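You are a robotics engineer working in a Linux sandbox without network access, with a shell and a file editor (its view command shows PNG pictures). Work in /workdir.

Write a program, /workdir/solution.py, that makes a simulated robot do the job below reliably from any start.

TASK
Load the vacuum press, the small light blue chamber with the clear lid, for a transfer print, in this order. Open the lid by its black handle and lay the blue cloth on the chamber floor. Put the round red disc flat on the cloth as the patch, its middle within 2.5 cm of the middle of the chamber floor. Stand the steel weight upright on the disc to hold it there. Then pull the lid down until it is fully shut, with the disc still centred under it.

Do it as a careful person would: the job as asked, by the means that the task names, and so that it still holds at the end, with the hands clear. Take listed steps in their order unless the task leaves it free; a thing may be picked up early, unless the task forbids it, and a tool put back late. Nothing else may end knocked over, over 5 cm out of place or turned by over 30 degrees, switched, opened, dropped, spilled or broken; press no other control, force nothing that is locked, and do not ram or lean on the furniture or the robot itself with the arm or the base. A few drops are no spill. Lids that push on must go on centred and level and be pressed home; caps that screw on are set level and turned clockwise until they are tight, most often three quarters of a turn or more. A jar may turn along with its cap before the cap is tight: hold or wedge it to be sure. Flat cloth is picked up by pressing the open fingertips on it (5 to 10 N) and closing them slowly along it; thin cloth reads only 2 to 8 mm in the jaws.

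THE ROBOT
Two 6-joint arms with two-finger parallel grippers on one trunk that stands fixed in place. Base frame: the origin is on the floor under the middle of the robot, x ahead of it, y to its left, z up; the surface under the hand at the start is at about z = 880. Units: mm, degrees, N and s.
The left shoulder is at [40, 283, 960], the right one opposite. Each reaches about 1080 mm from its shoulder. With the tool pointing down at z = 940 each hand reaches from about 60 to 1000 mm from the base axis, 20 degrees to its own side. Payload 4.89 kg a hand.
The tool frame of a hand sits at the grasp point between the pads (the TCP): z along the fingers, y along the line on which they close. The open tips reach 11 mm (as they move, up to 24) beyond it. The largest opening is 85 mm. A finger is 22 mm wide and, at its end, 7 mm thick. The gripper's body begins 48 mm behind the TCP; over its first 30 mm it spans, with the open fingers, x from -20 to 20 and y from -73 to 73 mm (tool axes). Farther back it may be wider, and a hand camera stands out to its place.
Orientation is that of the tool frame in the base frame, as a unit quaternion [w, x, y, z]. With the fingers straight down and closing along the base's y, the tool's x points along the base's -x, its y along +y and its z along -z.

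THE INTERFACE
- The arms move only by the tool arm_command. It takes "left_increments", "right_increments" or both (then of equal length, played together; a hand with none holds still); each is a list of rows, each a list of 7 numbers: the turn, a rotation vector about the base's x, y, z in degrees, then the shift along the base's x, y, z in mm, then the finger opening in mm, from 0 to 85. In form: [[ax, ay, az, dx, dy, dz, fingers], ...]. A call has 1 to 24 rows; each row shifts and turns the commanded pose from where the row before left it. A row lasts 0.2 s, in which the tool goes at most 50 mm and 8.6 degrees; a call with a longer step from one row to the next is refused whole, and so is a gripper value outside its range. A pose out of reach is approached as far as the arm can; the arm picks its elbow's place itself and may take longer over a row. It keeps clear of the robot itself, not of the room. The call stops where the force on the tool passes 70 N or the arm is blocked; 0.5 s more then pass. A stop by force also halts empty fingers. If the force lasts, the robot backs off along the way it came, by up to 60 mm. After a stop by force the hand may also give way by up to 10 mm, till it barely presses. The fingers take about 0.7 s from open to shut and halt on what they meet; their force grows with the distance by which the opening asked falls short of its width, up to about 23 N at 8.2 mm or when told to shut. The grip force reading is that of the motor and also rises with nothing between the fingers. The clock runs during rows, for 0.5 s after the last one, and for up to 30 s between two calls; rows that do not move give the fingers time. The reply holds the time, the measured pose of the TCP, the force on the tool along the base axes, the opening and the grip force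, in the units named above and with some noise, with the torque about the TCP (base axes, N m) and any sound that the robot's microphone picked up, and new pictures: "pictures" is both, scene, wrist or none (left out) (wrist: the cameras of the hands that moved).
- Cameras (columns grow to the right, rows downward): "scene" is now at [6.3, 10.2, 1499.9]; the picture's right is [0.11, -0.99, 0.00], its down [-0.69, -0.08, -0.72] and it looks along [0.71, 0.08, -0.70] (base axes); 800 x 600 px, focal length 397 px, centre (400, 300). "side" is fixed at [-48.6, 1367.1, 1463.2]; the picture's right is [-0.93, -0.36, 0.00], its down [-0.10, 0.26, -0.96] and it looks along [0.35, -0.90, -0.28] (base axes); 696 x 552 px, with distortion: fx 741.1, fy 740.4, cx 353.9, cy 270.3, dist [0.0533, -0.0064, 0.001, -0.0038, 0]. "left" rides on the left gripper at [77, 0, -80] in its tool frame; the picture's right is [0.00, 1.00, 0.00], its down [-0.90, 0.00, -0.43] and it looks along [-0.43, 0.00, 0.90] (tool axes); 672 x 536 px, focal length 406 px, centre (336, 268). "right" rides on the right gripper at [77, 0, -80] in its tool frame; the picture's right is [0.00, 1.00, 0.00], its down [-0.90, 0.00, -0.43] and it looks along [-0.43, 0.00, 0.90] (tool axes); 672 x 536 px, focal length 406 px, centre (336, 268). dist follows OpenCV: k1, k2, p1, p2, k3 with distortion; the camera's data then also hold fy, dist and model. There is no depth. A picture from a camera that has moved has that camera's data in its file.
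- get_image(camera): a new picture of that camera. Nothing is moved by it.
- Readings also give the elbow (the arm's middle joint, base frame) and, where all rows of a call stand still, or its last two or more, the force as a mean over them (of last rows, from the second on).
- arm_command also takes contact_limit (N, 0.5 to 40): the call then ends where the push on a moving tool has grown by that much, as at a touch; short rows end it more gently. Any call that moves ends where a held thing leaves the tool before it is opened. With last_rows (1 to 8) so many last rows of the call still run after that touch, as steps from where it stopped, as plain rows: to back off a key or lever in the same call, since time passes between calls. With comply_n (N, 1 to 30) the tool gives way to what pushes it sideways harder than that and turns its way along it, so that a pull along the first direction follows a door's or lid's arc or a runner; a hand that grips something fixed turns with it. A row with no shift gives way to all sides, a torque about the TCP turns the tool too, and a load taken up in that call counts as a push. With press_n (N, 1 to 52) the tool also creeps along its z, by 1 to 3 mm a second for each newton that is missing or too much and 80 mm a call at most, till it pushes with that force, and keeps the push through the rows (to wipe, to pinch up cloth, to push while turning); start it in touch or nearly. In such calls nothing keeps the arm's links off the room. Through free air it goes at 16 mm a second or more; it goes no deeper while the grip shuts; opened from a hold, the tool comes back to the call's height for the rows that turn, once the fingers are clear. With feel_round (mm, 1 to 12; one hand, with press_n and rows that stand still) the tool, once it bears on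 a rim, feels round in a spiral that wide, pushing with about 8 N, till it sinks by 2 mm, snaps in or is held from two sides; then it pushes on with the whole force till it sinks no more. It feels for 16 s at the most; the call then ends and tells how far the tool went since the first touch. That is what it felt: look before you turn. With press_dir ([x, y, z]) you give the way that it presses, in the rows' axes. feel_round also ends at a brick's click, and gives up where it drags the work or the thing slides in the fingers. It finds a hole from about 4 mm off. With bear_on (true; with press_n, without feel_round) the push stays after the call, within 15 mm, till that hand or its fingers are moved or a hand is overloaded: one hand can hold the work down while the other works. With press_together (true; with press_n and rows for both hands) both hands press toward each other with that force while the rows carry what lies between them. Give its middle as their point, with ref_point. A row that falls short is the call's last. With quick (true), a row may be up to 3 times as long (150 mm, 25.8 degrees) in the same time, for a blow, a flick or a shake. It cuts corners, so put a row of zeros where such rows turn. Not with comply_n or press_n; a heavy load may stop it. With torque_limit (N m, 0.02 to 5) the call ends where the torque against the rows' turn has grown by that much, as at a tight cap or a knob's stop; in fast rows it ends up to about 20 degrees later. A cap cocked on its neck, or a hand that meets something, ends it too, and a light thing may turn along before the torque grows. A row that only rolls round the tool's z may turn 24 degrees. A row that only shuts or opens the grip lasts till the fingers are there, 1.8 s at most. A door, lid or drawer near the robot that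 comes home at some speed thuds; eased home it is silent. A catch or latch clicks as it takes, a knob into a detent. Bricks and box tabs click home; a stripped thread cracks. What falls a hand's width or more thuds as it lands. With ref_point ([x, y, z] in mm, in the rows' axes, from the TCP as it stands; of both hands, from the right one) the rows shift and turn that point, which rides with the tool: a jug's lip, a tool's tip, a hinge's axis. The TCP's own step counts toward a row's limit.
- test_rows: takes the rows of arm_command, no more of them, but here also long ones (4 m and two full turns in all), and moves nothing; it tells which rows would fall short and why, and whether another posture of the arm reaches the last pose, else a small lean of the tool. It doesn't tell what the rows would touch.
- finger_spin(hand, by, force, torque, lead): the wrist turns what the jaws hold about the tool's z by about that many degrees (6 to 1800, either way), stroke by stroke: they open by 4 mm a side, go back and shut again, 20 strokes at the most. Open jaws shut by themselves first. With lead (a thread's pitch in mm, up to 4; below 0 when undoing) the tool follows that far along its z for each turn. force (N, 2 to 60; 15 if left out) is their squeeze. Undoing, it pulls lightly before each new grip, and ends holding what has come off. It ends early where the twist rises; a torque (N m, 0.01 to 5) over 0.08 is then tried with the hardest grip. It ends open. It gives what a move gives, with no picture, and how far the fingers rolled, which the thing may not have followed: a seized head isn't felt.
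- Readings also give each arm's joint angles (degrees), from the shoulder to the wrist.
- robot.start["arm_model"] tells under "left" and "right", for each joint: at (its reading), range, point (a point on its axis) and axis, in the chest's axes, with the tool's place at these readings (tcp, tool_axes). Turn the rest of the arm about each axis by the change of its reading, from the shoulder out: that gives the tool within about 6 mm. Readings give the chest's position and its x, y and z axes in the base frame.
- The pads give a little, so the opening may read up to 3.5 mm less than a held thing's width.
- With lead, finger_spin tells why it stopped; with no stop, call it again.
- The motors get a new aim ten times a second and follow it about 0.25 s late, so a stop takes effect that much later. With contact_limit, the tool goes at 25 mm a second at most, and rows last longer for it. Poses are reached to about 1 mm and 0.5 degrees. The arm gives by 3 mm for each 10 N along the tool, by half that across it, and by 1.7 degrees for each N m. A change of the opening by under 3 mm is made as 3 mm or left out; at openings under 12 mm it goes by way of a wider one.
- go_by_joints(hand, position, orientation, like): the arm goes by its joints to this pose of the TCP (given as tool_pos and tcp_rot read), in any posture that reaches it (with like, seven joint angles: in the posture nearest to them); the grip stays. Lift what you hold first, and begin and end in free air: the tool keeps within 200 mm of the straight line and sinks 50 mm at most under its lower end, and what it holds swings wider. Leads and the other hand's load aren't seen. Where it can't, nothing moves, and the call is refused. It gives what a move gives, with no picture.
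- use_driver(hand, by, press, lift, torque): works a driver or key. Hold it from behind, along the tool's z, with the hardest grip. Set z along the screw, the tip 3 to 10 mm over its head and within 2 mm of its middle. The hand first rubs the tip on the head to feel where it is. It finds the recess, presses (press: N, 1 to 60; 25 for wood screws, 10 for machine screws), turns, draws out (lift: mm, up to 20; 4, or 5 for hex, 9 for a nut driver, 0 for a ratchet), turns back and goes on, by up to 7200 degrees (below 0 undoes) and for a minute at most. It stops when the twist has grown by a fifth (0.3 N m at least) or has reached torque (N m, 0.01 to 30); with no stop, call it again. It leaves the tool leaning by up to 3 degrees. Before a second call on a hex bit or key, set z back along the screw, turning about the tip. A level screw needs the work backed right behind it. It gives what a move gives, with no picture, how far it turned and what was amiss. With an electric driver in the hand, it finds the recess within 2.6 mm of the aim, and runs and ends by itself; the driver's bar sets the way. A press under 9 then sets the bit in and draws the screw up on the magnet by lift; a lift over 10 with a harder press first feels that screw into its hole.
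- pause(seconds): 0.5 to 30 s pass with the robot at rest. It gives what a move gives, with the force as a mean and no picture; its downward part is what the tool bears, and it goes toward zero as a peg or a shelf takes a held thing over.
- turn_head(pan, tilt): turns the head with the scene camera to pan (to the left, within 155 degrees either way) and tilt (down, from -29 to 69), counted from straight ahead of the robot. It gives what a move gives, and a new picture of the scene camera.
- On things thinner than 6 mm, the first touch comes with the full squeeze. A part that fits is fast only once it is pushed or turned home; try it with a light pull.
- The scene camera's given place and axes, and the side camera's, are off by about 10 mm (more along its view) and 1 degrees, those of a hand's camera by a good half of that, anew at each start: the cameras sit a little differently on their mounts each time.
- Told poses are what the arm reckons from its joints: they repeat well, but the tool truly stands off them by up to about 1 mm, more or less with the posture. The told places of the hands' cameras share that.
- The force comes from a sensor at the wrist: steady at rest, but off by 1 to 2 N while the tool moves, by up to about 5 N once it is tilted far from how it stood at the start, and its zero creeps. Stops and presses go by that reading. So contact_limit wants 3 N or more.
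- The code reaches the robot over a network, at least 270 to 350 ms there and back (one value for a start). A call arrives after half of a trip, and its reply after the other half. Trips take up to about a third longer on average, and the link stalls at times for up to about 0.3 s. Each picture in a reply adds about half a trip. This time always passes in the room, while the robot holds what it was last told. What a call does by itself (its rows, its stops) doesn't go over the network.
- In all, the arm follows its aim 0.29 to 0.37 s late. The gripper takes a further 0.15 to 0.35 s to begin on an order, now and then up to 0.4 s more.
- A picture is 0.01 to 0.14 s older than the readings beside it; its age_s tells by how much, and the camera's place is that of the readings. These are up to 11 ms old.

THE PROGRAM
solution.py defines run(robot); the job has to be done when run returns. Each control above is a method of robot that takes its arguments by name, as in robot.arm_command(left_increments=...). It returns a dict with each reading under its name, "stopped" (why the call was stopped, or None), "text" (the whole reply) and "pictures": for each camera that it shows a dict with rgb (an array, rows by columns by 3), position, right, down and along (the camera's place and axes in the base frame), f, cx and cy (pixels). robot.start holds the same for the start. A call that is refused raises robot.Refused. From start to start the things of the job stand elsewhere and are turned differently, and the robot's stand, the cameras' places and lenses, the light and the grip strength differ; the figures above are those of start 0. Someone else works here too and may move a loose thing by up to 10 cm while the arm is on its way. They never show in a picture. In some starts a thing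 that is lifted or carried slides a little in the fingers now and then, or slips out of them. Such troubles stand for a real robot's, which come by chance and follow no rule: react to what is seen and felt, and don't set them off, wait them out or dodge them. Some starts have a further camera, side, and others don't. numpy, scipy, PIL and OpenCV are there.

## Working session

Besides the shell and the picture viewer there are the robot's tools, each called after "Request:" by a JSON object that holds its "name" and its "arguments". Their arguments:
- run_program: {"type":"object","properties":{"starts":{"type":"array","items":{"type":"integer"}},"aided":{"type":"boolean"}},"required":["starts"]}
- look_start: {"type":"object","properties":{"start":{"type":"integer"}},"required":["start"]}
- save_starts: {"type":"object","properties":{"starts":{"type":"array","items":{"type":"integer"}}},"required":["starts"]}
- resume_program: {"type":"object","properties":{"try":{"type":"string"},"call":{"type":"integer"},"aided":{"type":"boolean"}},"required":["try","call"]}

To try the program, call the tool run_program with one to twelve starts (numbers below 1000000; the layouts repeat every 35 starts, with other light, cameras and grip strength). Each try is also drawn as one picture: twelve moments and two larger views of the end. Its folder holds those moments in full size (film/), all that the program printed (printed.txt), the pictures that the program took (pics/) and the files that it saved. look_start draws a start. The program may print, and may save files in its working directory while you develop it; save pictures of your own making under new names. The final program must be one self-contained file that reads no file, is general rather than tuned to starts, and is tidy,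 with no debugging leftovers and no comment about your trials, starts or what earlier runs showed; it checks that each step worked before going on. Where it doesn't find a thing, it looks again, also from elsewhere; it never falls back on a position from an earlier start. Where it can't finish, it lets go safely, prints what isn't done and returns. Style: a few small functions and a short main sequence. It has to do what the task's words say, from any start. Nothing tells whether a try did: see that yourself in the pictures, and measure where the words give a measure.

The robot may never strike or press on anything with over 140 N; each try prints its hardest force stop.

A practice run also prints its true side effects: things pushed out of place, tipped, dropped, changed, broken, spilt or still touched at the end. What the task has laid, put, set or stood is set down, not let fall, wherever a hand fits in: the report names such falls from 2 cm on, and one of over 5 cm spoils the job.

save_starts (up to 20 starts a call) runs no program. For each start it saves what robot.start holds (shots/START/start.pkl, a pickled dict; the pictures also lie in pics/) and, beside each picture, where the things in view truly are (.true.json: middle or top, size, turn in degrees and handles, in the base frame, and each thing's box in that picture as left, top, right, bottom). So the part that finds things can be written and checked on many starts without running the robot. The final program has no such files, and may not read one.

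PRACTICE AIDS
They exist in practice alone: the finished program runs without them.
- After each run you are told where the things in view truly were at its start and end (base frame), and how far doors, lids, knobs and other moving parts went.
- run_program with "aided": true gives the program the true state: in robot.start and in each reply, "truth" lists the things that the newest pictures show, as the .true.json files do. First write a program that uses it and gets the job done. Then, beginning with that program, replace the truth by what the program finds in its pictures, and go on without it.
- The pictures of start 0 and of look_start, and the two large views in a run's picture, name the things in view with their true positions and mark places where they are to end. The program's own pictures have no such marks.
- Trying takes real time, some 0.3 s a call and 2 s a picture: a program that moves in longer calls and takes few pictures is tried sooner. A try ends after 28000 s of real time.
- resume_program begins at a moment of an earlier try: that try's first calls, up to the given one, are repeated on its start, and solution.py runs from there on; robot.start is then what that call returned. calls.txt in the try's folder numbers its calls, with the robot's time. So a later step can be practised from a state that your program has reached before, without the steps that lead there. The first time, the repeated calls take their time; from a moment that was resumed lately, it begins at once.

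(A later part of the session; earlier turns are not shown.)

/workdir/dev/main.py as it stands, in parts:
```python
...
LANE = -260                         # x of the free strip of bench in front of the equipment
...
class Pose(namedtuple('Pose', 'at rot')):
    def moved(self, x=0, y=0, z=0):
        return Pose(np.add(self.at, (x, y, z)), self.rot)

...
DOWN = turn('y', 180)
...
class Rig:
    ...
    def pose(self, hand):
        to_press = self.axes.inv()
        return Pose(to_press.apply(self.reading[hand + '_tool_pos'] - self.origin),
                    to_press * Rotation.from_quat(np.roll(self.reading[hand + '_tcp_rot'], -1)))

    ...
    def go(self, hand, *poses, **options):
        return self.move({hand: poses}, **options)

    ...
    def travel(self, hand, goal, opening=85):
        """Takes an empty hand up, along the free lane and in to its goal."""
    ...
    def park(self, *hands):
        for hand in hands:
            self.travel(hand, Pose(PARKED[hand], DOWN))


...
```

```bash
cd /workdir && ls && wc -l dev/main.py dev/log.py && cat dev/main.py
```

```text
camu.py
crops.py
dev
kin.py
kin2.py
kin3.py
kin4.py
kin5.py
kin6.py
kin7.py
mont.py
pics
runs
shots
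solution.py
start0
truth.py
v
  548 dev/main.py
   52 dev/log.py
  600 total
"""Loads the vacuum press: lid up, cloth in, disc on the cloth, weight on the disc, lid down.

Places are in mm in the press's frame, which is found by the cameras: its origin is the middle
of the chamber floor, x points to the hinge, y to the left and z up.
"""
from collections import namedtuple

import cv2
import numpy as np
from scipy import ndimage, optimize
from scipy.spatial.transform import Rotation

BENCH = -20                         # the bench top
LANE = -260                         # x of the free strip of bench in front of the equipment
GASKET = (103, 95.5, 66.5)          # half length, half width and height of the black gasket
HINGE = np.array([113, 0, 82])
HANDLE = np.array([-198, 0, 36])    # from the hinge, with the lid shut
LID_OPEN = 84
EQUIPMENT = np.array([              # x from, x to, y from, y to, top
    [-109, -97, -102, 102, 68], [92, 150, -106, 106, 310],          # front wall, raised lid
    [-109, 109, -102, -90, 68], [-109, 109, 90, 102, 68],           # side walls
    [-120, 102, -253, -121, 140], [-146, -120, -202, -172, 42],     # pump and its switch
    [-120, 300, -900, -377, 290], [-165, -120, -660, -630, 210],    # oven and its handle
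    [-96, 60, 472, 680, 55], [-130, -96, 545, 582, 25]])            # torque checker, its switch
TORQUE_ARM = [-68, -30, 278, 600, 104]                              # juts out above the bench
PARKED = {'left': (-230, 220, 400), 'right': (-230, -400, 400)}

# rings: heights and radii of the round edges; tips: how high the fingertips take the thing
Thing = namedtuple('Thing', 'name colour rings width tips')
DISC = Thing('disc', 'red', [(0, 25), (8, 25)], 50, 1)
WEIGHT = Thing('weight', 'grey', [(0, 22.5), (38, 22.5), (55, 13.5)], 45, 6)


class Trouble(Exception):
    """A step did not go as it should."""


class Pose(namedtuple('Pose', 'at rot')):
    def moved(self, x=0, y=0, z=0):
        return Pose(np.add(self.at, (x, y, z)), self.rot)

    def back(self, distance):
        return self.moved(*self.rot.apply([0, 0, -distance]))


def turn(axis, degrees):
    return Rotation.from_euler(axis, degrees, degrees=True)


DOWN = turn('y', 180)


# ---------------------------------------------------------------- moving

class Rig:
    """The robot's hands and cameras, in the press's frame."""

    def __init__(self, robot):
        self.robot, self.reading = robot, robot.start
        self.origin, self.axes = np.array([0, 0, 880.0 - BENCH]), Rotation.identity()
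        self.opening = {'left': 85, 'right': 85}
        self.mount_error = {}
        self.lid = 0

    def shift_frame(self, place, yaw):
        self.origin = self.origin + self.axes.apply([place[0], place[1], 0])
        self.axes = self.axes * turn('z', yaw)

    def pose(self, hand):
        to_press = self.axes.inv()
        return Pose(to_press.apply(self.reading[hand + '_tool_pos'] - self.origin),
                    to_press * Rotation.from_quat(np.roll(self.reading[hand + '_tcp_rot'], -1)))

    def look(self, camera):
        picture = dict(self.robot.get_image(camera=camera)['pictures'][camera])
        to_press = self.axes.inv()
        picture['axes'] = to_press.apply([picture[k] for k in ('right', 'down', 'along')])
        picture['position'] = (to_press.apply(picture['position'] - self.origin)
                               + self.mount_error.get(camera, np.zeros(3)) @ picture['axes'])
        return picture

    def send(self, rows, **options):
        """Plays rows for one hand or both; says whether a touch that was asked for ended them."""
        for first in range(0, len(next(iter(rows.values()))), 24):
            part = {hand + '_increments': np.array(rows[hand][first:first + 24], float).tolist()
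                    for hand in rows}
            self.reading = self.robot.arm_command(**part, **options)
            if self.reading['stopped'] and 'contact_limit' in options:
                return True
            if self.reading['stopped']:
                raise Trouble(self.reading['stopped'])
        return False

    def move(self, paths, step=40, opening=None, **options):
        """Takes each hand through its poses, in rows of at most `step` mm."""
        if opening is not None:
            self.opening.update(dict.fromkeys(paths, opening))
        now, rows = [self.pose(hand) for hand in paths], {hand: [] for hand in paths}
        for goals in zip(*paths.values()):
            turns = [np.degrees((b.rot * a.rot.inv()).as_rotvec()) for a, b in zip(now, goals)]
            shifts = [np.subtract(b.at, a.at) for a, b in zip(now, goals)]
            count = 1 + int(max(np.linalg.norm(turns, axis=1).max() / 7,
                                np.linalg.norm(shifts, axis=1).max() / step))
            for hand, *change in zip(paths, turns, shifts):
                rows[hand] += [[*self.axes.apply(change).ravel() / count, self.opening[hand]]] * count
            now = goals
        touched = self.send(rows, **options)
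        for hand, goal in zip(paths, now):
            if not touched and np.linalg.norm(self.pose(hand).at - goal.at) > 8:
                raise Trouble(f'the {hand} hand fell short')
        return touched

    def go(self, hand, *poses, **options):
        return self.move({hand: poses}, **options)

    def grip(self, hand, opening):
        self.opening[hand] = opening
        self.send({hand: [[0] * 6 + [opening]]})
        return self.reading[hand + '_width']

    def travel(self, hand, goal, opening=85):
        """Takes an empty hand up, along the free lane and in to its goal."""
        now = self.pose(hand)
        if np.linalg.norm(now.at - goal.at) < 10 and (goal.rot * now.rot.inv()).magnitude() < 0.1:
            return
        up = now.moved(z=max(0, 150 - now.at[2]))
        out = up.moved(x=min(0, LANE - up.at[0]))
        over = goal.moved(x=min(0, LANE - goal.at[0]), z=max(0, 150 - goal.at[2]))
        self.go(hand, up, out, over, goal.moved(z=over.at[2] - goal.at[2]), goal, opening=opening)

    def park(self, *hands):
        for hand in hands:
            self.travel(hand, Pose(PARKED[hand], DOWN))


# ---------------------------------------------------------------- seeing

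def grid(centre, reach, step):
    spans = [np.arange(c - r, c + r + step / 2, step) for c, r in zip(centre, reach)]
    return np.stack(np.meshgrid(*spans, indexing='ij'), -1)


def channel(picture, colour):
    """How bright, red or blue each pixel is, whatever the exposure and the colour cast."""
    rgb = picture['rgb'].astype(np.float32) + 8
    dullest = rgb.min(axis=2)
    low, high = np.percentile(dullest, (60, 90))
    white = np.median(rgb[(dullest >= low) & (dullest <= high)], axis=0)
    r, g, b = np.moveaxis(np.log(rgb / white), 2, 0)
    return {'grey': (r + g + b) / 3, 'red': r - np.maximum(g, b), 'blue': b - r}[colour]


def sample(picture, image, xy, z):
    """The image's values at a 2-D array of places; nought where they are out of view."""
    rays = np.dstack([xy, np.broadcast_to(z, xy.shape[:2])]) - picture['position']
    right, down, along = np.moveaxis(rays @ picture['axes'].T, 2, 0)
    zoom = picture['f'] / np.maximum(along, 1)
    return cv2.remap(image, np.float32(picture['cx'] + zoom * right),
                     np.float32(picture['cy'] + zoom * down), cv2.INTER_LINEAR)


def in_chamber(xy):
    return (np.abs(xy[..., :2]) < GASKET[:2]).all(axis=-1)


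def ground(xy):
    """The height that things rest at: on the cloth in the chamber, else on the bench."""
    return np.where(in_chamber(xy), 2, BENCH)


def gasket_line(x=0, y=0, yaw=0, percent=0):
    along, end = np.linspace(-1, 1, 100), np.ones(100)
    line = GASKET[0] * np.r_[along, along, end, -end] + 1j * GASKET[1] * np.r_[end, -end, along, along]
    line = line * (1 + percent / 100) * np.exp(1j * np.radians(yaw))
    return np.c_[line.real + x, line.imag + y]


def see_press(picture, centre=(0, 0), reach=(190, 190), yaws=(-2, 0, 2), sizes=range(-12, 13, 2)):
    """Where the press's origin seems to be and how it is turned, by the gasket's dark frame."""
    xy = grid(centre, reach, 2)
    view = sample(picture, channel(picture, 'grey'), xy, GASKET[2])
    dark = np.minimum(cv2.morphologyEx(view, cv2.MORPH_BLACKHAT, np.ones((7, 7))), 1)
    dark = cv2.GaussianBlur(dark, (0, 0), 1)

    def match(yaw, size):
        frame = np.zeros((161, 161), np.float32)
        np.add.at(frame, tuple(np.int32(gasket_line(0, 0, yaw, size).T / 2 + 80.5)), 1 / 400)
        score = cv2.filter2D(dark, -1, frame, borderType=cv2.BORDER_CONSTANT)
        return score.max(), *xy.reshape(-1, 2)[score.argmax()], yaw, size

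    def misfit(fit):
        return -ndimage.map_coordinates(dark, (gasket_line(*fit) - xy[0, 0]).T / 2, order=1).mean()

    rough = np.array(max(match(yaw, size) for yaw in yaws for size in sizes)[1:])
    fine = optimize.minimize(misfit, rough, method='Nelder-Mead',
                             options={'initial_simplex': np.vstack([rough, rough + 2 * np.eye(4)])})
    if -fine.fun < 0.5:
        raise Trouble('the press is not in sight')
    x, y, yaw, size = fine.x
    eye = picture['position']
    return eye + ([x, y, GASKET[2]] - eye) / (1 + size / 100) - [0, 0, GASKET[2]], yaw


def see_round(picture, thing, near=None, reach=130):
    """Where a thing's round edges fit the picture best, or None; anywhere on the bench, or near a place."""
    step = 2 if near is None else 1
    xy = grid((-130, 0), (240, 780), step) if near is None else grid(near[:2], (reach + 30,) * 2, step)
    image, score = channel(picture, thing.colour), 0
    for height, radius in thing.rings:
        view = cv2.GaussianBlur(sample(picture, image, xy, ground(xy) + height), (0, 0), 0.3 + 1 / step)
        slope = np.dstack(np.gradient(view, step)) @ [1, 1j]
        edges = slope ** 2 / (np.abs(slope) ** 2 + (0.01 if thing.colour == 'grey' else 0.03) ** 2)
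        spokes = grid((0, 0), (30, 30), step) @ [1, 1j]
        band = np.exp(-0.5 * ((np.abs(spokes) - radius) / 1.2) ** 2)
        ring = band * np.exp(2j * np.angle(spokes)) / band.sum() / len(thing.rings)
        for part in (np.real, np.imag):
            score = score + cv2.filter2D(part(edges).copy(), -1, part(ring).copy(), borderType=cv2.BORDER_CONSTANT)
    score[(gap(np.dstack([xy, ground(xy)]), EQUIPMENT) < 12) | (xy[..., 0] < -342)] = 0
    place = xy.reshape(-1, 2)[score.argmax()]
    see_round.score = score.max()
    return np.append(place, ground(place)) if score.max() > 0.38 else None


def cloth_points(picture):
    """The places on the bench that the cloth covers."""
    xy = grid((-240, 0), (128, 450), 1)
    blue = sample(picture, channel(picture, 'blue'), xy, BENCH + 2) > 0.25
    bright = sample(picture, channel(picture, 'grey'), xy, BENCH + 2) > -0.9
    patches, count = ndimage.label(ndimage.binary_opening(blue & bright, iterations=2))
    if not count:
        raise Trouble('the cloth is not in sight')
    return xy[patches == 1 + np.bincount(patches.ravel())[1:].argmax()]


def see_lid(picture):
    """How far the lid is open, by where its black handle is on its arc."""
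    angles = np.arange(-4, 103, 0.25)
    bars = HINGE + turn('y', angles[:, None]).apply(HANDLE)[:, None] + np.outer(np.arange(-44, 45, 4), [0, 1, 0])
    across = np.cross(bars - picture['position'], [0, 1, 0])
    across *= 9 / np.linalg.norm(across, axis=2, keepdims=True)
    grey = channel(picture, 'grey')
    left, middle, right = (sample(picture, grey, p[..., :2], p[..., 2]) for p in (bars - across, bars, bars + across))
    score = ndimage.gaussian_filter1d(np.clip(np.minimum(left, right) - middle, 0, 1).mean(axis=1), 3)
    see_lid.score = score.max()
    return angles[score.argmax()] if score.max() > 0.35 else None


# ---------------------------------------------------------------- the press and its lid

def locate_press(rig):
    """Finds the press, and by it how each camera sits on its mount."""
    for pan in (15, -25, 50):
        rig.robot.turn_head(pan=pan, tilt=48)
        try:
            ahead = rig.axes.inv().apply([650, 0, 0] - rig.origin)
            rig.shift_frame(*see_press(rig.look('scene'), ahead[:2], (400, 700), range(-40, 41, 4), (-3, 0, 3)))
            break
        except Trouble:
            continue
    else:
        raise Trouble('the press is not in sight')
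    rig.mount_error = {}
    rig.park('left')
    rig.travel('right', Pose((-90, 0, 220), DOWN))
    views = [('right', rig.look('right'))]
    rig.park('right')
    views.append(('scene', rig.look('scene')))
    for side in (1, -1):    # from opposite sides the mount's error cancels
        rig.go('left', Pose((-60, 0, 220), DOWN), Pose((-20, 30 * side, 200), turn('z', -90 * side) * DOWN))
        views.append(('left', rig.look('left')))
    places, yaws = zip(*(see_press(picture) for _, picture in views))
    origin = np.mean(places[2:], axis=0) * [1, 1, 0]
    for (camera, picture), place in zip(views, places):
        rig.mount_error[camera] = picture['axes'] @ (origin - place)
    rig.shift_frame(origin, np.mean(yaws))


def at_handle(angle, lift=0, aside=0):
    """The left hand on the handle, from the side so that the wrist stays under the shelf;
    or lifted off it and drawn aside."""
    pitch = angle * 6 / 7 - 35
    holding = turn('y', pitch) * turn('x', -67) * turn('z', 90) * DOWN
    bar = Pose(HINGE + turn('y', angle).apply(HANDLE) + [0, aside - 11, 0], holding)
    rot = (turn('z', lift / 12 + aside / 8) * turn('y', pitch * (1 - lift / 80))
           * turn('x', -67 - lift / 5) * turn('z', 90) * DOWN)
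    return Pose(bar.back(9).at + turn('y', pitch).apply([0, 0, lift]), rot)


def held_lid_angle(rig):
    x, _, z = rig.pose('left').back(-9).at - HINGE
    return np.degrees(np.arctan2(z, -x) - np.arctan2(HANDLE[2], -HANDLE[0]))


def check_lid(rig):
    """Looks at the handle from beside the lid and corrects the angle that it is believed to have."""
    for guess in (rig.lid, 45):
        rig.travel('left', at_handle(guess, 32, 150), opening=26)
        angle = see_lid(rig.look('left'))
        if angle is not None:
            rig.lid = rig.lid if abs(angle - rig.lid) < 2.5 else angle
            return
    raise Trouble("the lid's handle is not in sight")


def swing_lid(rig, goal):
    rig.park('right')
    check_lid(rig)
    rig.go('left', at_handle(rig.lid, 32, 150), at_handle(rig.lid, 32), step=25, opening=26)
    try:
        rig.go('left', at_handle(rig.lid), step=8)
        if not 8 < rig.grip('left', 0) < 16:
            raise Trouble('the handle is not in the fingers')
        rig.go('left', *map(at_handle, np.linspace(rig.lid, max(goal, 4), 28)[1:]))
        if goal == 0:
            for a in (2, 1, 0, -0.7, -1.4):
                rig.go('left', at_handle(a), step=3)
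        rig.lid = max(0, held_lid_angle(rig))
    finally:
        angle = max(0, held_lid_angle(rig))
        rig.go('left', at_handle(angle))
        rig.grip('left', 26)
        rig.go('left', at_handle(angle, 32), step=8)
        rig.go('left', at_handle(angle, 32, 150), step=25)
    check_lid(rig)
    if abs(rig.lid - goal) > (3 if goal else 0.8):
        raise Trouble(f'the lid stands at {rig.lid:.0f} degrees')


def open_lid(rig):
    swing_lid(rig, LID_OPEN)


def shut_lid(rig):
    swing_lid(rig, 0)


def look_inside(rig):
    rig.park('right')
    rig.travel('left', Pose((-40, 0, 180), DOWN))
    return rig.look('left')


# ---------------------------------------------------------------- the cloth

def near_corner(points, yaw, side):
    return points[np.argmax(points @ turn('z', yaw).apply([-1, side, 0])[:2])]


def pinch(rig, hand, pose):
    """Presses the fingertips on the cloth and closes them slowly along it."""
    rig.go(hand, pose.moved(z=10), opening=22)
    rig.go(hand, pose.moved(z=-15), step=5, contact_limit=4)
    rig.send({hand: [[0] * 6 + [w] for w in (22, 22, 17.6, 13.2, 8.8, 4.4, 0, 0, 0, 0)]}, press_n=7)
    rig.opening[hand] = 0
    if rig.reading[hand + '_width'] < 1.2:
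        raise Trouble(f'the {hand} hand has not caught the cloth')


def lay_cloth(rig):
    """Takes the cloth by its near corners and draws it in over the front wall, so that it lands spread."""
    rig.travel('left', Pose((LANE, 0, 280), DOWN))
    points = cloth_points(rig.look('left'))
    yaw = (cv2.minAreaRect(np.float32(points))[2] + 45) % 90 - 45
    frame, across = turn('z', yaw), turn('z', -90) * DOWN
    corners = {side: near_corner(points, yaw, side) for side in (1, -1)}
    left, right = (Pose(np.append(corners[side], BENCH + 25) + frame.apply([19, inset, 0]), frame * across)
                   for side, inset in ((1, -22), (-1, 44)))
    rig.go('left', left.moved(y=130, z=200))
    rig.travel('right', right.moved(z=40))
    if np.linalg.norm(near_corner(cloth_points(rig.look('right')), yaw, -1) - corners[-1]) > 10:
        raise Trouble('the cloth has been moved')
    pinch(rig, 'right', right)
    rig.go('right', Pose(right.at + frame.apply([0, -10, 8]), frame * turn('x', 27) * across))
    rig.go('left', left.moved(y=20, z=90), opening=22)
    pinch(rig, 'left', left)
    apart = np.linalg.norm((rig.pose('left').at - rig.pose('right').at)[:2]) - 3

    def carry(*places, **options):
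        rig.move({hand: [Pose((x, y - 58, z), turn('y', -pitch) * turn('x', roll) * across) for x, z, pitch in places]
                  for hand, y, roll in (('left', apart, -27), ('right', 0, 0))}, **options)

    carry((-280, 70, 0), (-190, 195, 10), step=25)
    carry((-100, 180, 15), (-30, 125, 22), step=15)
    carry((20, 97, 25), (55, 84, 27), step=10)
    carry(*[(55, 84, 27)] * 4, opening=18)
    carry((35, 130, 27), (-50, 220, 20), step=20)
    rig.go('right', Pose((LANE, -250, 330), across))
    picture = look_inside(rig)
    blue = channel(picture, 'blue')
    middle = (sample(picture, blue, grid((0, 0), (30, 30), 2), 2) > 0.25).mean()
    lay_cloth.middle = middle
    if middle < 0.95:
        raise Trouble('the cloth does not lie on the chamber floor')


# ---------------------------------------------------------------- the disc and the weight

def gap(points, boxes):
    """How far each point is from the nearest of some boxes that stand on the bench."""
    return np.min([np.linalg.norm(np.maximum(0, np.maximum([x0, y0, -99] - points, points - [x1, y1, top])), axis=-1)
                   for x0, x1, y0, y1, top in boxes], axis=0)


def reach_for(tips, opening, lean):
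    """The pose with the fingertips at a place that leaves the hand the most room, and that room."""
    parts = [(-11, 11, opening / 2 + 8, 20), (-12, 12, opening / 2 + 27, -20),      # fingers
             (-20, 20, 64 + opening / 10, -48), (-40, 40, 40, -78), (-58, 100, 25, -62)]   # body, camera
    hand = np.vstack([np.mgrid[x0:x1:9j, -y:y:9j, z:z - 160:9j].reshape(3, -1).T for x0, x1, y, z in parts])
    choices = []
    for yaw in range(-90, 91, 15):
        rot = turn('z', yaw) * turn('y', -lean) * DOWN
        pose = Pose(tips - rot.apply([11 * np.sign(lean), 0, 24 - opening ** 2 / 900]), rot)
        choices.append((pose, gap(rot.apply(hand) + pose.at, [*EQUIPMENT, TORQUE_ARM]).min(), yaw))
    return max(choices, key=lambda choice: min(choice[1], 25) - abs(choice[2]) / 15)[:2]


def survey(rig):
    """Pictures of the bench: from the head, then from the hands."""
    rig.park('right', 'left')
    for pan in (15, -25, 50):
        rig.robot.turn_head(pan=pan, tilt=48)
        yield rig.look('scene')
    yield look_inside(rig)
    for hand, y in (('left', 200), ('left', 500), ('right', -200), ('right', -480)):
        rig.park('left' if hand == 'right' else 'right')
        rig.travel(hand, Pose((LANE, y, 280), DOWN))
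        yield rig.look(hand)


def find(rig, thing):
    """The hand on the thing's side of the bench, brought above it, and the place that it sees it at."""
    for picture in survey(rig):
        place = see_round(picture, thing)
        if place is not None:
            hand, other = ('right', 'left') if place[1] < -110 else ('left', 'right')
            rig.park(other)
            rig.travel(hand, Pose((-40, 0, 180) if in_chamber(place) else (min(place[0], -200), place[1], 160), DOWN))
            place = see_round(rig.look(hand), thing, place)
            if place is not None:
                return hand, place
    raise Trouble(f'the {thing.name} is not in sight')


def close_in(rig, hand, thing, place, tips, opening, lean):
    """Brings the hand just above a thing and aims anew from there; None if the thing has been moved."""
    pose, room = reach_for(place + tips, opening, lean)
    if room < 3:
        raise Trouble(f'there is no room for the hand at the {thing.name}')
    clear = (thing.rings[-1][0] + 12) / np.cos(np.radians(lean))
    rig.travel(hand, pose.back(130))
    rig.go(hand, pose.back(clear))
    seen = see_round(rig.look(hand), thing, place, 40)
    if seen is None or np.linalg.norm(seen - place) > 10:
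        rig.go(hand, pose.back(130))
        return None
    return pose.moved(*(seen - place))


def take(rig, hand, thing, pose):
    rig.go(hand, pose.back(thing.rings[-1][0] + 8), opening=thing.width + 22)
    blocked = rig.go(hand, pose, step=5, contact_limit=6)
    if blocked or abs(rig.grip(hand, 0) - thing.width + 1) > 4:
        rig.grip(hand, thing.width + 22)
        rig.go(hand, pose.back(130))
        raise Trouble(f'the {thing.name} is not in the fingers')


def set_down(rig, hand, thing, pose):
    """Lowers the held thing till it rests, lets go and draws back; returns how much higher than expected it rests."""
    rig.go(hand, pose.moved(z=22), step=20)
    if not rig.go(hand, pose.moved(z=-12), step=2.5, contact_limit=3):
        raise Trouble(f'the {thing.name} has not touched down')
    rest = rig.pose(hand)
    rig.grip(hand, thing.width + 14)
    rig.go(hand, rest.back(70), step=20)
    return rest.at[2] - pose.at[2]


def bring_out(rig, hand, thing, place):
    """Brings a thing that is too near the equipment for an upright hand out to the lane:
    the disc is slid under the fingertips, the weight is carried in a leaning hand."""
    if thing is DISC:
        pose = close_in(rig, hand, thing, place, (-8, 0, 8), 0, 33)
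        if pose:
            rig.go(hand, pose.moved(z=8), opening=0)
            rig.grip(hand, 0)
            rig.go(hand, pose.moved(z=-5), step=2.5, contact_limit=3)
            rig.go(hand, rig.pose(hand).moved(x=LANE + 30 - place[0]), step=10, press_n=6, press_dir=[0, 0, -1])
            rig.go(hand, rig.pose(hand).moved(z=40))
    else:
        pose = close_in(rig, hand, thing, place, (5, 0, thing.tips), thing.width + 22, 30)
        if pose:
            take(rig, hand, thing, pose)
            out = pose.moved(x=LANE + 30 - place[0])
            rig.go(hand, pose.moved(z=12), out.moved(z=22), step=20)
            set_down(rig, hand, thing, out)


def put_in(rig, thing, goal):
    """Fetches a thing and sets it down at a place in the chamber."""
    for _ in range(5):
        hand, place = find(rig, thing)
        tips = np.array([0, 0, thing.tips])
        if reach_for(place + tips, thing.width + 22, 0)[1] < 20 and not in_chamber(place):
            bring_out(rig, hand, thing, place)
            continue
        pose = close_in(rig, hand, thing, place, tips, thing.width, 0)
        if pose:
            break
    else:
        raise Trouble(f'the {thing.name} cannot be reached')
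    take(rig, hand, thing, pose)
    height = pose.at[2] - place[2]
    lifted, target = pose.moved(z=30), Pose(np.add(goal, (0, 0, height)), DOWN)
    way = [] if in_chamber(place) else [lifted.moved(x=min(0, -220 - lifted.at[0])),
                                        Pose((-200, 0, 88 + height), DOWN), Pose((*goal[:2], 88 + height), DOWN)]
    rig.go(hand, lifted, step=15)
    rig.go(hand, *way, target.moved(z=30), step=30)
    return set_down(rig, hand, thing, target)


def lay_disc(rig):
    lay_disc.raised = put_in(rig, DISC, (0, 0, 2))
    rig.disc = see_round(look_inside(rig), DISC, (0, 0))
    if rig.disc is None or np.hypot(*rig.disc[:2]) > 12:
        raise Trouble('the disc is not in the middle')


def stand_weight(rig):
    stand_weight.raised = put_in(rig, WEIGHT, rig.disc + [0, 0, 8])
    on_disc = WEIGHT._replace(rings=[(height + 8, radius) for height, radius in WEIGHT.rings])
    place = see_round(look_inside(rig), on_disc, (0, 0))
    if place is None or np.linalg.norm(place - rig.disc) > 8:
        raise Trouble('the weight is not on the disc')


def run(robot):
    rig = Rig(robot)
    steps = [locate_press, open_lid, lay_cloth, lay_disc, stand_weight, shut_lid]
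    for number, step in enumerate(steps):
        for _ in range(3):
            try:
                step(rig)
                break
            except (Trouble, robot.Refused) as trouble:
                print(f'{step.__name__}: {trouble}')
                return
    rig.park('left', 'right')
```

```bash
cd /workdir && cat dev/log.py && ls runs && cat dev/lid0.py
```

```text
# ---- dev logging
np.set_printoptions(precision=1, suppress=True, linewidth=220)
_G = globals()
_rig = [None]
def _truth(r):
    rig = _rig[0]; out = []
    for t in r.get('truth', []):
        n = t['name']
        P = lambda p: rig.axes.inv().apply(np.array(p, float) - rig.origin)
        if n == 'vacuum chamber floor': out.append(f"F{P(t['top'])}")
        if n == 'vacuum chamber lid': out.append(f"lid {t['now']}")
        if n == 'metal disc': out.append(f"D{P(t['centre'])} t{t['tilt']}")
        if n == 'test weight': out.append(f"W{P(t['centre'])} t{t['tilt']}")
        if n == 'lens cloth': out.append(f"C{P(t['centre'])} {P(t['own_corners']).round().astype(int).tolist()} top{t['top_z']-900} o{t['lies_open']}")
    return ' '.join(out)
class _Spy:
    def __init__(s, robot): s._r = robot; s.n = 0
    def __getattr__(s, k):
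        f = getattr(s._r, k)
        if k not in ('arm_command', 'get_image', 'turn_head', 'pause'): return f
        def g(**kw):
            r = f(**kw); s.n += 1; rig = _rig[0]
            if k == 'arm_command':
                for h in ('left', 'right'):
                    if h + '_increments' in kw:
                        p = rig.axes.inv().apply(np.array(r[h + '_tool_pos']) - rig.origin)
                        o = {a: b for a, b in kw.items() if 'incr' not in a}
                        print(f"  #{s.n} t{r['t']:.0f} {h[0]} n{len(kw[h + '_increments'])} {p} F{np.array(r[h + '_contact_force'])} w{r[h + '_width']}/{r[h + '_finger_force']} J{np.array(r[h + '_joint angles']).round().astype(int)[[0, 1, 3, 4, 5, 6]]} {o or ''} {r['stopped'] or ''}",
                              [l for l in r['text'].split('\n') if 'sound' in l or 'short' in l] or '')
            elif k == 'get_image': print(f"  #{s.n} img {kw['camera']}", _truth(r))
            return r
        return g
def _wrap(name):
    f = _G[name]
    def g(*a, **k):
        if name in ('locate_press', 'open_lid', 'lay_cloth', 'lay_disc', 'stand_weight', 'shut_lid', 'bring_out'): print('==', name)
        r = f(*a, **k)
        if name.startswith('see') or name in ('near_corner', 'set_down', 'held_lid_angle'): print('    ', name, a[1].name if name == 'see_round' else '', r, {x: round(float(y), 2) for x, y in g.__dict__.items()} or '')
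        if name == 'reach_for': print('     reach', a[1:], r[0].at, r[0].rot.apply([100, 0, 0]), round(r[1]))
        if name == 'locate_press': print('    ', a[0].origin, a[0].axes.as_rotvec(degrees=True), a[0].mount_error)
        if name in ('lay_cloth', 'lay_disc', 'stand_weight'): print('    ', g.__dict__)
        return r
    g.__name__ = name; _G[name] = g
for _n in 'locate_press open_lid lay_cloth lay_disc stand_weight shut_lid bring_out see_press see_round see_lid near_corner set_down held_lid_angle reach_for'.split():
    if _n in _G: _wrap(_n)
_init = Rig.__init__
def _i(self, robot): _init(self, robot); _rig[0] = self
Rig.__init__ = _i
_run = run
def run(robot): _run(_Spy(robot))
003_start0
004_start0
005_start0
005_start4
006_start0
006_start1
006_start4
007_start0
008_start0
009_start0
010_start0
011_start0
012_start0
012_start5
013_start0
OPEN=84
def lidpose(F,th,off=0,g=-11,deep=9,roll=-67):
    pr=35+th*12/OPEN
    h=F+[113,g,82]+Rot.from_euler('y',th,degrees=True).apply([-198,0,36])
    Y=Rot.from_euler('y',th-pr,degrees=True)
    Q=Y*ori(90,0,roll-off*.23)
    return h-Q.apply([0,0,deep])+Y.apply([0,0,off]),Q
def openlid(robot,L,F):
    h,Q=lidpose(F,0,32)
    L.path([(h+[0,0,70],Q),(h,Q)],w=28)
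    L.go(*lidpose(F,0),step=10);L.log()
    L.grip(0);L.log()
    for a,b in ((0,42),(42,84)):
        L.path([lidpose(F,t) for t in np.arange(a+3,b+.1,3)]);L.log(b)
    L.grip(26);L.log()
    L.go(*lidpose(F,OPEN,32),step=8);L.log()
    L.go(*lidpose(F,OPEN,32,g=135),step=25);L.log()
    L.path([(F+[-120,135,290],None)]);L.log()
    L.go(F+[-220,0,230],ori(0,0),w=85,pictures='both');L.log();show(L.r,'vacuum chamber lid')
```

```bash
cd /workdir && cat kin5.py | head -80; echo ------; cat kin7.py; echo -----; cat runs/013_start0/printed.txt | tail -20; cat mont.py; cat truth.py
```

```text
from kin import *
import itertools
def ext(w): return 11+57*(np.sqrt(1-(w/114-.1045)**2)-.766)
def boxpts(lo,hi,s=6):
    g=[np.linspace(a,b,max(2,int((b-a)/s)+1)) for a,b in zip(lo,hi)]
    P=np.stack(np.meshgrid(*g),-1).reshape(-1,3)
    return P[((P==lo)|(P==hi)).any(1)]
def hand(w):
    e=ext(w);a=w/2;P=[]
    for s in(1,-1):
        for lo,hi in(([-11,a,e-38],[11,a+7.5,e]),([-9,a,e-55],[9,a+20,e-38]),([-14,0,e-70],[14,a+32,e-55]),([-20,0,-90],[20,64+a*.2,e-70])):
            P.append(boxpts(lo,hi,3 if lo[0]==-11 else 7)*[1,s,1])
    for z in np.linspace(-78,-160,9):
        t=np.linspace(0,6.28,24);P.append(np.c_[40*np.cos(t),40*np.sin(t),0*t+z])
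    P+= [boxpts([55,-22,-110],[100,22,-62],10),boxpts([-58,-25,-103],[-20,25,-65],10)]
    return np.vstack(P)
Ry=lambda a:Rot.from_euler('y',a,degrees=True)
def lidd(P,th):
    Q=Ry(-th).apply(P-[113,0,82])+[113,0,82]
    lid=boxd(Q,[-113,-106,70],[110,106,80]).min()
    post=min(np.hypot(np.hypot(Q[:,0]+85,Q[:,1]-s*37),np.maximum(0,Q[:,2]-118)).min()-5 for s in(-1,1))
    bar=np.hypot(np.hypot(Q[:,0]+85,Q[:,2]-118),np.maximum(0,abs(Q[:,1])-50)).min()-6
    return lid,post,bar
def check(poses,th,w=26,Fs=([568,208,900],[568,108,900],[668,157,900],[668,208,900],[668,108,900]),n=5,pr=True):
    H=hand(w);qs=[np.array([-6,35,0,50,50,40,83.])]*len(Fs);out=[]
    for (p,P),(q,Q) in zip(poses,poses[1:]):
        for s in np.linspace(0,1,n)[(1 if out else 0):]:
            x=np.array(p)*(1-s)+np.array(q)*s;R=Rot.from_rotvec((Q*P.inv()).as_rotvec()*s)*P
            W=R.apply(H)+x;d=lidd(W,th);el=[];sh=[];j6=[]
            for i,F in enumerate(Fs):
                F=np.array(F);qs[i],e=ik('left',F+x,R,qs[i]);el.append(round(qs[i][3]-e*3));j6.append(round(qs[i][5]));sh.append(min(clear('left',qs[i],F+[82,-2000,528],F+[400,2000,650])))
                if qs[i][3]<8: qs[i][3]=8
            out.append((x,d,el,sh))
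            if pr:print(x.round(),np.round(d,1),'elbow',el,'shelf',sh,'j6',j6)
    return out
def lidpose(th,off=0,g=-11,deep=9,roll=-67,da=0,d=(0,0,0)):
    pr=35+th*12/84
    h=np.array([113,g,82])+Ry(th).apply([-198,0,36]);Y=Ry(th-pr)
    Q=Ry(da)*Y*ori(90,0,roll-off*.23)
    return h-(Y*ori(90,0,roll)).apply([0,0,deep])+Y.apply([0,0,off])+d,Q
if __name__=='__main__':
    check([lidpose(84),lidpose(84,32),lidpose(84,32,g=135)],84)
    print()
    check([lidpose(84),lidpose(84,28,da=-12),lidpose(84,28,da=-37,d=(-5,30,22)),lidpose(84,28,da=-37,d=(-10,145,15)),lidpose(84,28,da=-37,d=(-270,145,0))],84)
------
from kin6 import *
Rz=lambda a:Rot.from_euler('z',a,degrees=True)
def hp(th,lift=0,side=0,k=(.35,.15,.16,.05)):
    a=th*6/7-35;Q=Ry(a)*ori(90,0,-67)
    p=np.array([113,-11,82])+Ry(th).apply([-198,0,36])-Q.apply([0,0,9])+Ry(a).apply([0,0,lift])+[0,side,0]
    return p,Rz(side*k[2])*Ry(a*(1-lift*k[0]/37))*ori(90,0,-67-lift*k[1]+side*k[3])
if __name__=='__main__':
  for k in [(.35,.15,.16,.0),(.35,.15,.12,.0),(.45,.15,.12,.0),(.45,.2,.12,.02)]:
    print(k)
    P=[hp(84,k=k),hp(84,32,k=k),hp(84,32,75,k=k),hp(84,32,150,k=k)];P.append((np.array([-150,150,300]),P[-1][1]))
    print(ev(P,84,4))
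  k=(.45,.15,.12,.0)
  for th in (0,20,40,60,75,80,86,90):
    P=[hp(th,k=k),hp(th,32,k=k),hp(th,32,150,k=k)];P.append((np.array([-150,150,300]),P[-1][1]))
    o=ev(P,th,9);print(th,o[2:,3:].min(0))
-----
  #2 img scene lid -0.0 C[337. 162. -19.] [[444, 65, -16], [436, 263, -19], [237, 255, -19], [246, 59, -18]] top-16.0 o1.0 F[568. 157.   0.] D[ 280. -370.  -16.] t0 W[418. 548.   8.] t0
     see_press  (array([574.2, 152.8, -20.1]), np.float64(-5.0912603207079395e-05)) 
  #3 t5 l n10 [-229.8  219.7  399.8] F[-0.9 -0.1  0.1] w85.2/0.1 J[-18 -26  85  60  90 -18]   
  #4 t10 r n19 [-90.   -0.4 219.2] F[-0.7  0.3 -0.4] w85.2/0.0 J[43 29 56 86 90 43]   
  #5 img right lid -0.0 C[-237.2    9.2  -19. ] [[-130, -88, -16], [-138, 110, -19], [-337, 102, -19], [-328, -94, -18]] top-16.0 o1.0 F[-6.2  4.2  0. ] D[-294.2 -522.8  -16. ] t0 W[-156.2  395.2    8. ] t0
  #6 t15 r n19 [-230.  -399.3  399.7] F[-0.6  0.6  0.4] w85.2/0.1 J[  8 -20  82  63  90   8]   
  #7 img scene lid -0.0 C[-237.2    9.2  -19. ] [[-130, -88, -16], [-138, 110, -19], [-337, 102, -19], [-328, -94, -18]] top-16.0 o1.0 F[-6.2  4.2  0. ] D[-294.2 -522.8  -16. ] t0 W[-156.2  395.2    8. ] t0
  #8 t21 l n22 [-19.1  30.5 200.6] F[-0.3  0.   0.2] w85.2/0.0 J[ 11   6  90  96  90 -78]   
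  #9 img left lid -0.0 C[-237.2    9.2  -19. ] [[-130, -88, -16], [-138, 110, -19], [-337, 102, -19], [-328, -94, -18]] top-16.0 o1.0 F[-6.2  4.2  0. ] D[-294.2 -522.8  -16. ] t0 W[-156.2  395.2    8. ] t0
  #10 t27 l n24 [-26.  -25.1 203.5] F[-0.2 -0.3  0.6] w85.2/0.0 J[17  9 86 95 90 93]   
  #11 t29 l n2 [-19.6 -29.5 200.4] F[-0.3  0.7  0.4] w85.2/0.1 J[ 18  10  86  95  90 108]   
  #12 img left lid -0.0 C[-237.2    9.2  -19. ] [[-130, -88, -16], [-138, 110, -19], [-337, 102, -19], [-328, -94, -18]] top-16.0 o1.0 F[-6.2  4.2  0. ] D[-294.2 -522.8  -16. ] t0 W[-156.2  395.2    8. ] t0
     see_press  (array([-7.3,  4. ,  1.2]), np.float64(-0.000309181962931171)) 
     see_press  (array([ -0.2,   0.8, -20.1]), np.float64(-7.423859770408663e-06)) 
     see_press  (array([-10.5,   6.6,   5.5]), np.float64(2.223005742115518e-05)) 
     see_press  (array([-0.2,  3.1,  5.5]), np.float64(3.059620008706219e-05)) 
     [568.8 157.6 900. ] [ 0.  0. -0.] {'right': array([0.9, 1.2, 1.9]), 'scene': array([ -5.3, -10.5, -17.5]), 'left': array([ 5.2, -0.8,  5.7])}
== open_lid
  #13 t34 l n24 [-259.6   70.8  171.3] F[ 0.6 -0.7  0. ] w25.9/0.0 J[-34 -59 137  71  47  56]   ["left hand out of reach, approached as far as the arm can: row 15 (row 15: the arm would meet the robot's body; short by 11.0 mm and 4.0 degrees)"]
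open_lid: the left hand fell short
import sys,cv2,numpy as np
# mont.py out cols scale files...
out,cols,sc=sys.argv[1],int(sys.argv[2]),float(sys.argv[3]);fs=sys.argv[4:]
W,H=int(672*sc),int(536*sc)
ims=[]
for f in fs:
    im=cv2.imread(f);k=min(W/im.shape[1],H/im.shape[0]);im=cv2.resize(im,None,fx=k,fy=k,interpolation=cv2.INTER_AREA if k<1 else cv2.INTER_CUBIC)
    c=np.zeros((H,W,3),np.uint8);c[:im.shape[0],:im.shape[1]]=im[:H,:W]
    p=f.split('/');cv2.putText(c,(p[1] if len(p)>2 else '')+' '+p[-1][:-4],(4,16),0,.5,(0,255,255),1,cv2.LINE_AA);ims.append(c)
while len(ims)%cols: ims.append(np.zeros((H,W,3),np.uint8))
cv2.imwrite(out,np.vstack([np.hstack(ims[i:i+cols]) for i in range(0,len(ims),cols)]))
import json,pickle,glob
def truth(s):
    T={}
    for f in glob.glob(f'shots/{s}/pics/*.true.json'):
        for t in json.load(open(f))['things']: T.setdefault(t['name'],t)
    return T
def start(s): return pickle.load(open(f'shots/{s}/start.pkl','rb'))
if __name__=='__main__':
  for s in range(35):
    T=truth(s);S=start(s)
    l=T['vacuum chamber lid'];f=T['vacuum chamber floor'];c=T['lens cloth']
    import numpy as np
    cc=np.array(c['own_corners']);e=cc[1]-cc[0]
    print(s,'floor',f['top'],f['size'],f['yaw'],'h',np.subtract(l['handles'][0],f['top']),'piv',np.subtract(l['pivot'],f['top']),l['axis'],l['shut_open'],'cloth',c['centre'],round(np.linalg.norm(e)),round(np.linalg.norm(cc[2]-cc[1])),round(np.degrees(np.arctan2(e[1],e[0]))),'disc',T.get('metal disc',{}).get('centre'),T.get('metal disc',{}).get('size'),'w',T.get('test weight',{}).get('centre'),T.get('test weight',{}).get('size'))
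  for s in range(35):
    T=truth(s);S=start(s)
    print(s,S['left_tool_pos'],S['right_tool_pos'],S['head pan, tilt'],S['chest position'],list(S['pictures']),[n for n in T if n not in('vacuum chamber lid','vacuum chamber floor','lens cloth','metal disc','test weight','vent valve','vacuum pump switch','parts bin')])
```

```bash
cd /workdir && python - <<'E'
import re
s=open('dev/main.py').read()
old=s[s.index("    def travel(self"):s.index("    def park(self")]
new='''    def travel(self, hand, goal, opening=85):
        """Takes an empty hand up and out to the free lane, along it and in to its goal."""
        def way_out(pose):
            if pose.rot.apply([0, 0, 1])[2] > -0.7:
                return [Pose(TURNING_PLACE, pose.rot), Pose(TURNING_PLACE, DOWN)]
            up = pose.moved(z=max(0, 150 - pose.at[2]))
            return [up, up.moved(x=min(0, LANE - up.at[0]))]

        now = self.pose(hand)
        if np.linalg.norm(now.at - goal.at) > 10 or (goal.rot * now.rot.inv()).magnitude() > 0.1:
            self.go(hand, *way_out(now), *reversed(way_out(goal)), goal, opening=opening)

'''
s=s.replace(old,new)
s=s.replace("PARKED = {","TURNING_PLACE = np.array([-140, 160, 300])      # where the left hand has room to turn on its side\nPARKED = {")
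open('dev/main.py','w').write(s)
E
cat dev/main.py dev/log.py > solution.py
```

```text
(no output)
```

Request:
{"name": "run_program", "arguments": {"starts": [0], "aided": true}}

```text
start 0: the program ran to its end; ended at 82 s after 31 calls; force stops 0; side effects: none; picture: runs/014_start0/film.png
truly, at the start (base frame, mm): vacuum chamber lid middle [566.0, 157.0, 975.0], turned to -0.0 degrees (shut 0.0, open 100.0); lens cloth middle [337.0, 162.0, 881.0], its own corners [[444.0, 65.0, 884.0], [436.0, 263.0, 881.0], [237.0, 255.0, 881.0], [246.0, 59.0, 882.0]], 100% lying open; vacuum chamber floor top [568.0, 157.0, 900.0], turned -90.0 degrees; metal disc middle [280.0, -370.0, 884.0], turned -128.0 degrees; test weight middle [418.0, 548.0, 908.0], turned -151.0 degrees; vent valve middle [568.0, -30.0, 1072.0], turned to 0.0 degrees (shut 0.0, open 90.0); curing oven door middle [461.0, -370.0, 1032.0], turned to 0.0 degrees (shut 0.0, open 115.0); vacuum pump switch middle [437.0, -30.0, 925.0], turned to 0.0 degrees (shut 0.0, open 90.0); parts bin middle [788.0, 310.0, 1500.0], turned -90.0 degrees; parts bin middle [788.0, 110.0, 1500.0], turned -90.0 degrees
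truly, at the end (base frame, mm): vacuum chamber lid middle [662.0, 157.0, 1095.0], turned to 83.9 degrees (shut 0.0, open 100.0); lens cloth middle [337.0, 162.0, 881.0], its own corners [[444.0, 65.0, 884.0], [436.0, 263.0, 881.0], [237.0, 255.0, 881.0], [246.0, 59.0, 882.0]], 100% lying open; vacuum chamber floor top [568.0, 157.0, 900.0], turned -90.0 degrees; metal disc middle [280.0, -370.0, 884.0], turned -128.0 degrees; test weight middle [418.0, 548.0, 908.0], turned -151.0 degrees; vacuum pump switch middle [437.0, -30.0, 925.0], turned to 0.0 degrees (shut 0.0, open 90.0); vent valve middle [568.0, -30.0, 1072.0], turned to 0.0 degrees (shut 0.0, open 90.0); torque arm middle [518.0, 599.0, 986.0], turned to -0.0 degrees (shut 0.0, open 25.0); torque checker zero button middle [518.0, 665.0, 955.0], slid to -0.0 (shut 0.0, open 4.0)
truly, parts that move: vacuum chamber lid turns from 0 (shut) to 100 (open) degrees: -0 at the start, -0 to 83.9 on the way, 83.9 at the end; vent valve turns from 0 (shut) to 90 (open) degrees: 0 at the start, 0 to 0 on the way, 0 at the end; curing oven door turns from 0 (shut) to 115 (open) degrees: 0 at the start, 0 to 0 on the way, 0 at the end; vacuum pump switch turns from 0 (shut) to 90 (open) degrees: 0 at the start, 0 to 0 on the way, 0 at the end; torque arm turns from 0 (shut) to 25 (open) degrees: -0 at the start, -0 to -0 on the way, -0 at the end; oven temperature dial turns from 0 (shut) to 120 (open) degrees: 0 at the start, 0 to 0 on the way, 0 at the end; torque checker zero button slides from 0 (shut) to 4 (open) mm: -0 at the start, -0 to -0 on the way, -0 at the end; torque checker power switch turns from 0 (shut) to 90 (open) degrees: -0 at the start, -0 to -0 on the way, -0 at the end
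 open_lid
  #13 t37 l n24 [-139.8  160.8  299.4] F[0.1 0.2 0. ] w25.9/0.2 J[-14 -17  95  72  77  -1]   
  #14 t41 l n18 [-105.4  147.2  146.5] F[ 2.1 -0.9  0.1] w25.9/0.1 J[-43 -19 137  73  22  21]   
  #15 img left lid -0.0 C[-231.7    3.8  -19. ] [[-125, -93, -16], [-133, 105, -19], [-332, 97, -19], [-323, -99, -18]] top-16.0 o1.0 F[-0.7 -1.2  0. ] D[-288.7 -528.2  -16. ] t0 W[-150.7  389.8    8. ] t0
     see_lid  -1.0 {'score': 0.4}
  #16 t44 l n8 [-105.8   -2.6  147.3] F[ 2.3 -0.3 -0.6] w25.9/0.0 J[-16  -9 134 102  17  44]   
  #17 t46 l n5 [-86.8  -1.8 120.9] F[ 1.7 -0.6 -0.2] w25.9/0.0 J[-15  -4 139 130  19  48]   
  #18 t48 l n1 [-87.3  -1.9 120.5] F[-0.2 -0.6 -0.4] w12.0/23.3 J[-15  -4 139 131  19  48]   
  #19 t54 l n24 [ 96.1  -2.  286.2] F[-3.1  4.6  0.7] w11.5/23.0 J[-8 24 67 48 28 74]   
  #20 t55 l n3 [129.6  -1.8 286.5] F[-2.6  3.   0.3] w11.5/23.2 J[-8 32 55 39 28 77]   
     held_lid_angle  83.78505353142931 
     held_lid_angle  83.78505353142931 
  #21 t56 l n1 [130.1  -1.8 286.4] F[-2.6  3.9  1.3] w11.5/23.1 J[-8 32 55 38 28 77]   
  #22 t58 l n1 [130.1  -1.8 286.4] F[ 1.7 -0.3 -1.3] w26.4/0.0 J[-8 32 55 38 28 77]   
  #23 t60 l n4 [149.3  -5.  309.9] F[ 2.  -0.5 -1.3] w26.4/0.1 J[-9 26 65 54 19 74]   
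  #24 t63 l n7 [148.3 148.1 310.9] F[ 2.  -1.  -0.7] w26.4/0.1 J[-23  16  82  70  17  84]   
  #25 img left lid 83.9 C[-231.7    3.8  -19. ] [[-125, -93, -16], [-133, 105, -19], [-332, 97, -19], [-323, -99, -18]] top-16.0 o1.0 F[-0.7 -1.2  0. ] D[-288.7 -528.2  -16. ] t0 W[-150.7  389.8    8. ] t0
     see_lid  84.0 {'score': 0.69}
== lay_cloth
  #26 t69 l n24 [-139.1  160.7  300.3] F[-0.2  0.4 -0.4] w85.2/0.1 J[-13 -11  90  64  79   7]   
  #27 t72 l n12 [-259.4   -0.1  280.4] F[-0.3  0.4  0.4] w85.2/0.0 J[ 25 -21 101  80  90  24]   
  #28 img left lid 83.9 C[-231.7    3.8  -19. ] [[-125, -93, -16], [-133, 105, -19], [-332, 97, -19], [-323, -99, -18]] top-16.0 o1.0 F[-0.7 -1.2  0. ] D[-288.7 -528.2  -16. ] t0 W[-150.7  389.8    8. ] t0
     near_corner  [-330.   95.] 
     near_corner  [-320. -100.] 
  #29 t76 l n13 [-310.1  203.9  204.4] F[ 0.  -0.3  0.3] w85.2/0.0 J[ -25  -49  123   74   90 -112]   
  #30 t81 r n19 [-302.5  -54.7   46. ] F[ 0.5  0.7 -0.4] w85.2/0.0 J[ 55  14 105 118  90 142]   
  #31 img right lid 83.9 C[-231.7    3.8  -19. ] [[-125, -93, -16], [-133, 105, -19], [-332, 97, -19], [-323, -99, -18]] top-16.0 o1.0 F[-0.7 -1.2  0. ] D[-288.7 -528.2  -16. ] t0 W[-150.7  389.8    8. ] t0
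lay_cloth: the cloth is not in sight
```

```bash
cd /workdir && ls runs/014_start0/pics runs/014_start0 && python mont.py v/a.png 3 0.8 $(ls runs/014_start0/pics/*.png | tail -6)
```

```text
runs/014_start0:
calls.txt
film
film.png
pics
printed.txt
solution.py

runs/014_start0/pics:
000_left.json
000_left.png
000_right.json
000_right.png
000_scene.json
000_scene.png
000_side.json
000_side.png
001_scene.json
001_scene.png
002_scene.json
002_scene.png
006_right.json
006_right.png
009_scene.json
009_scene.png
012_left.json
012_left.png
016_left.json
016_left.png
020_left.json
020_left.png
033_left.json
033_left.png
037_left.json
037_left.png
041_right.json
041_right.png
```

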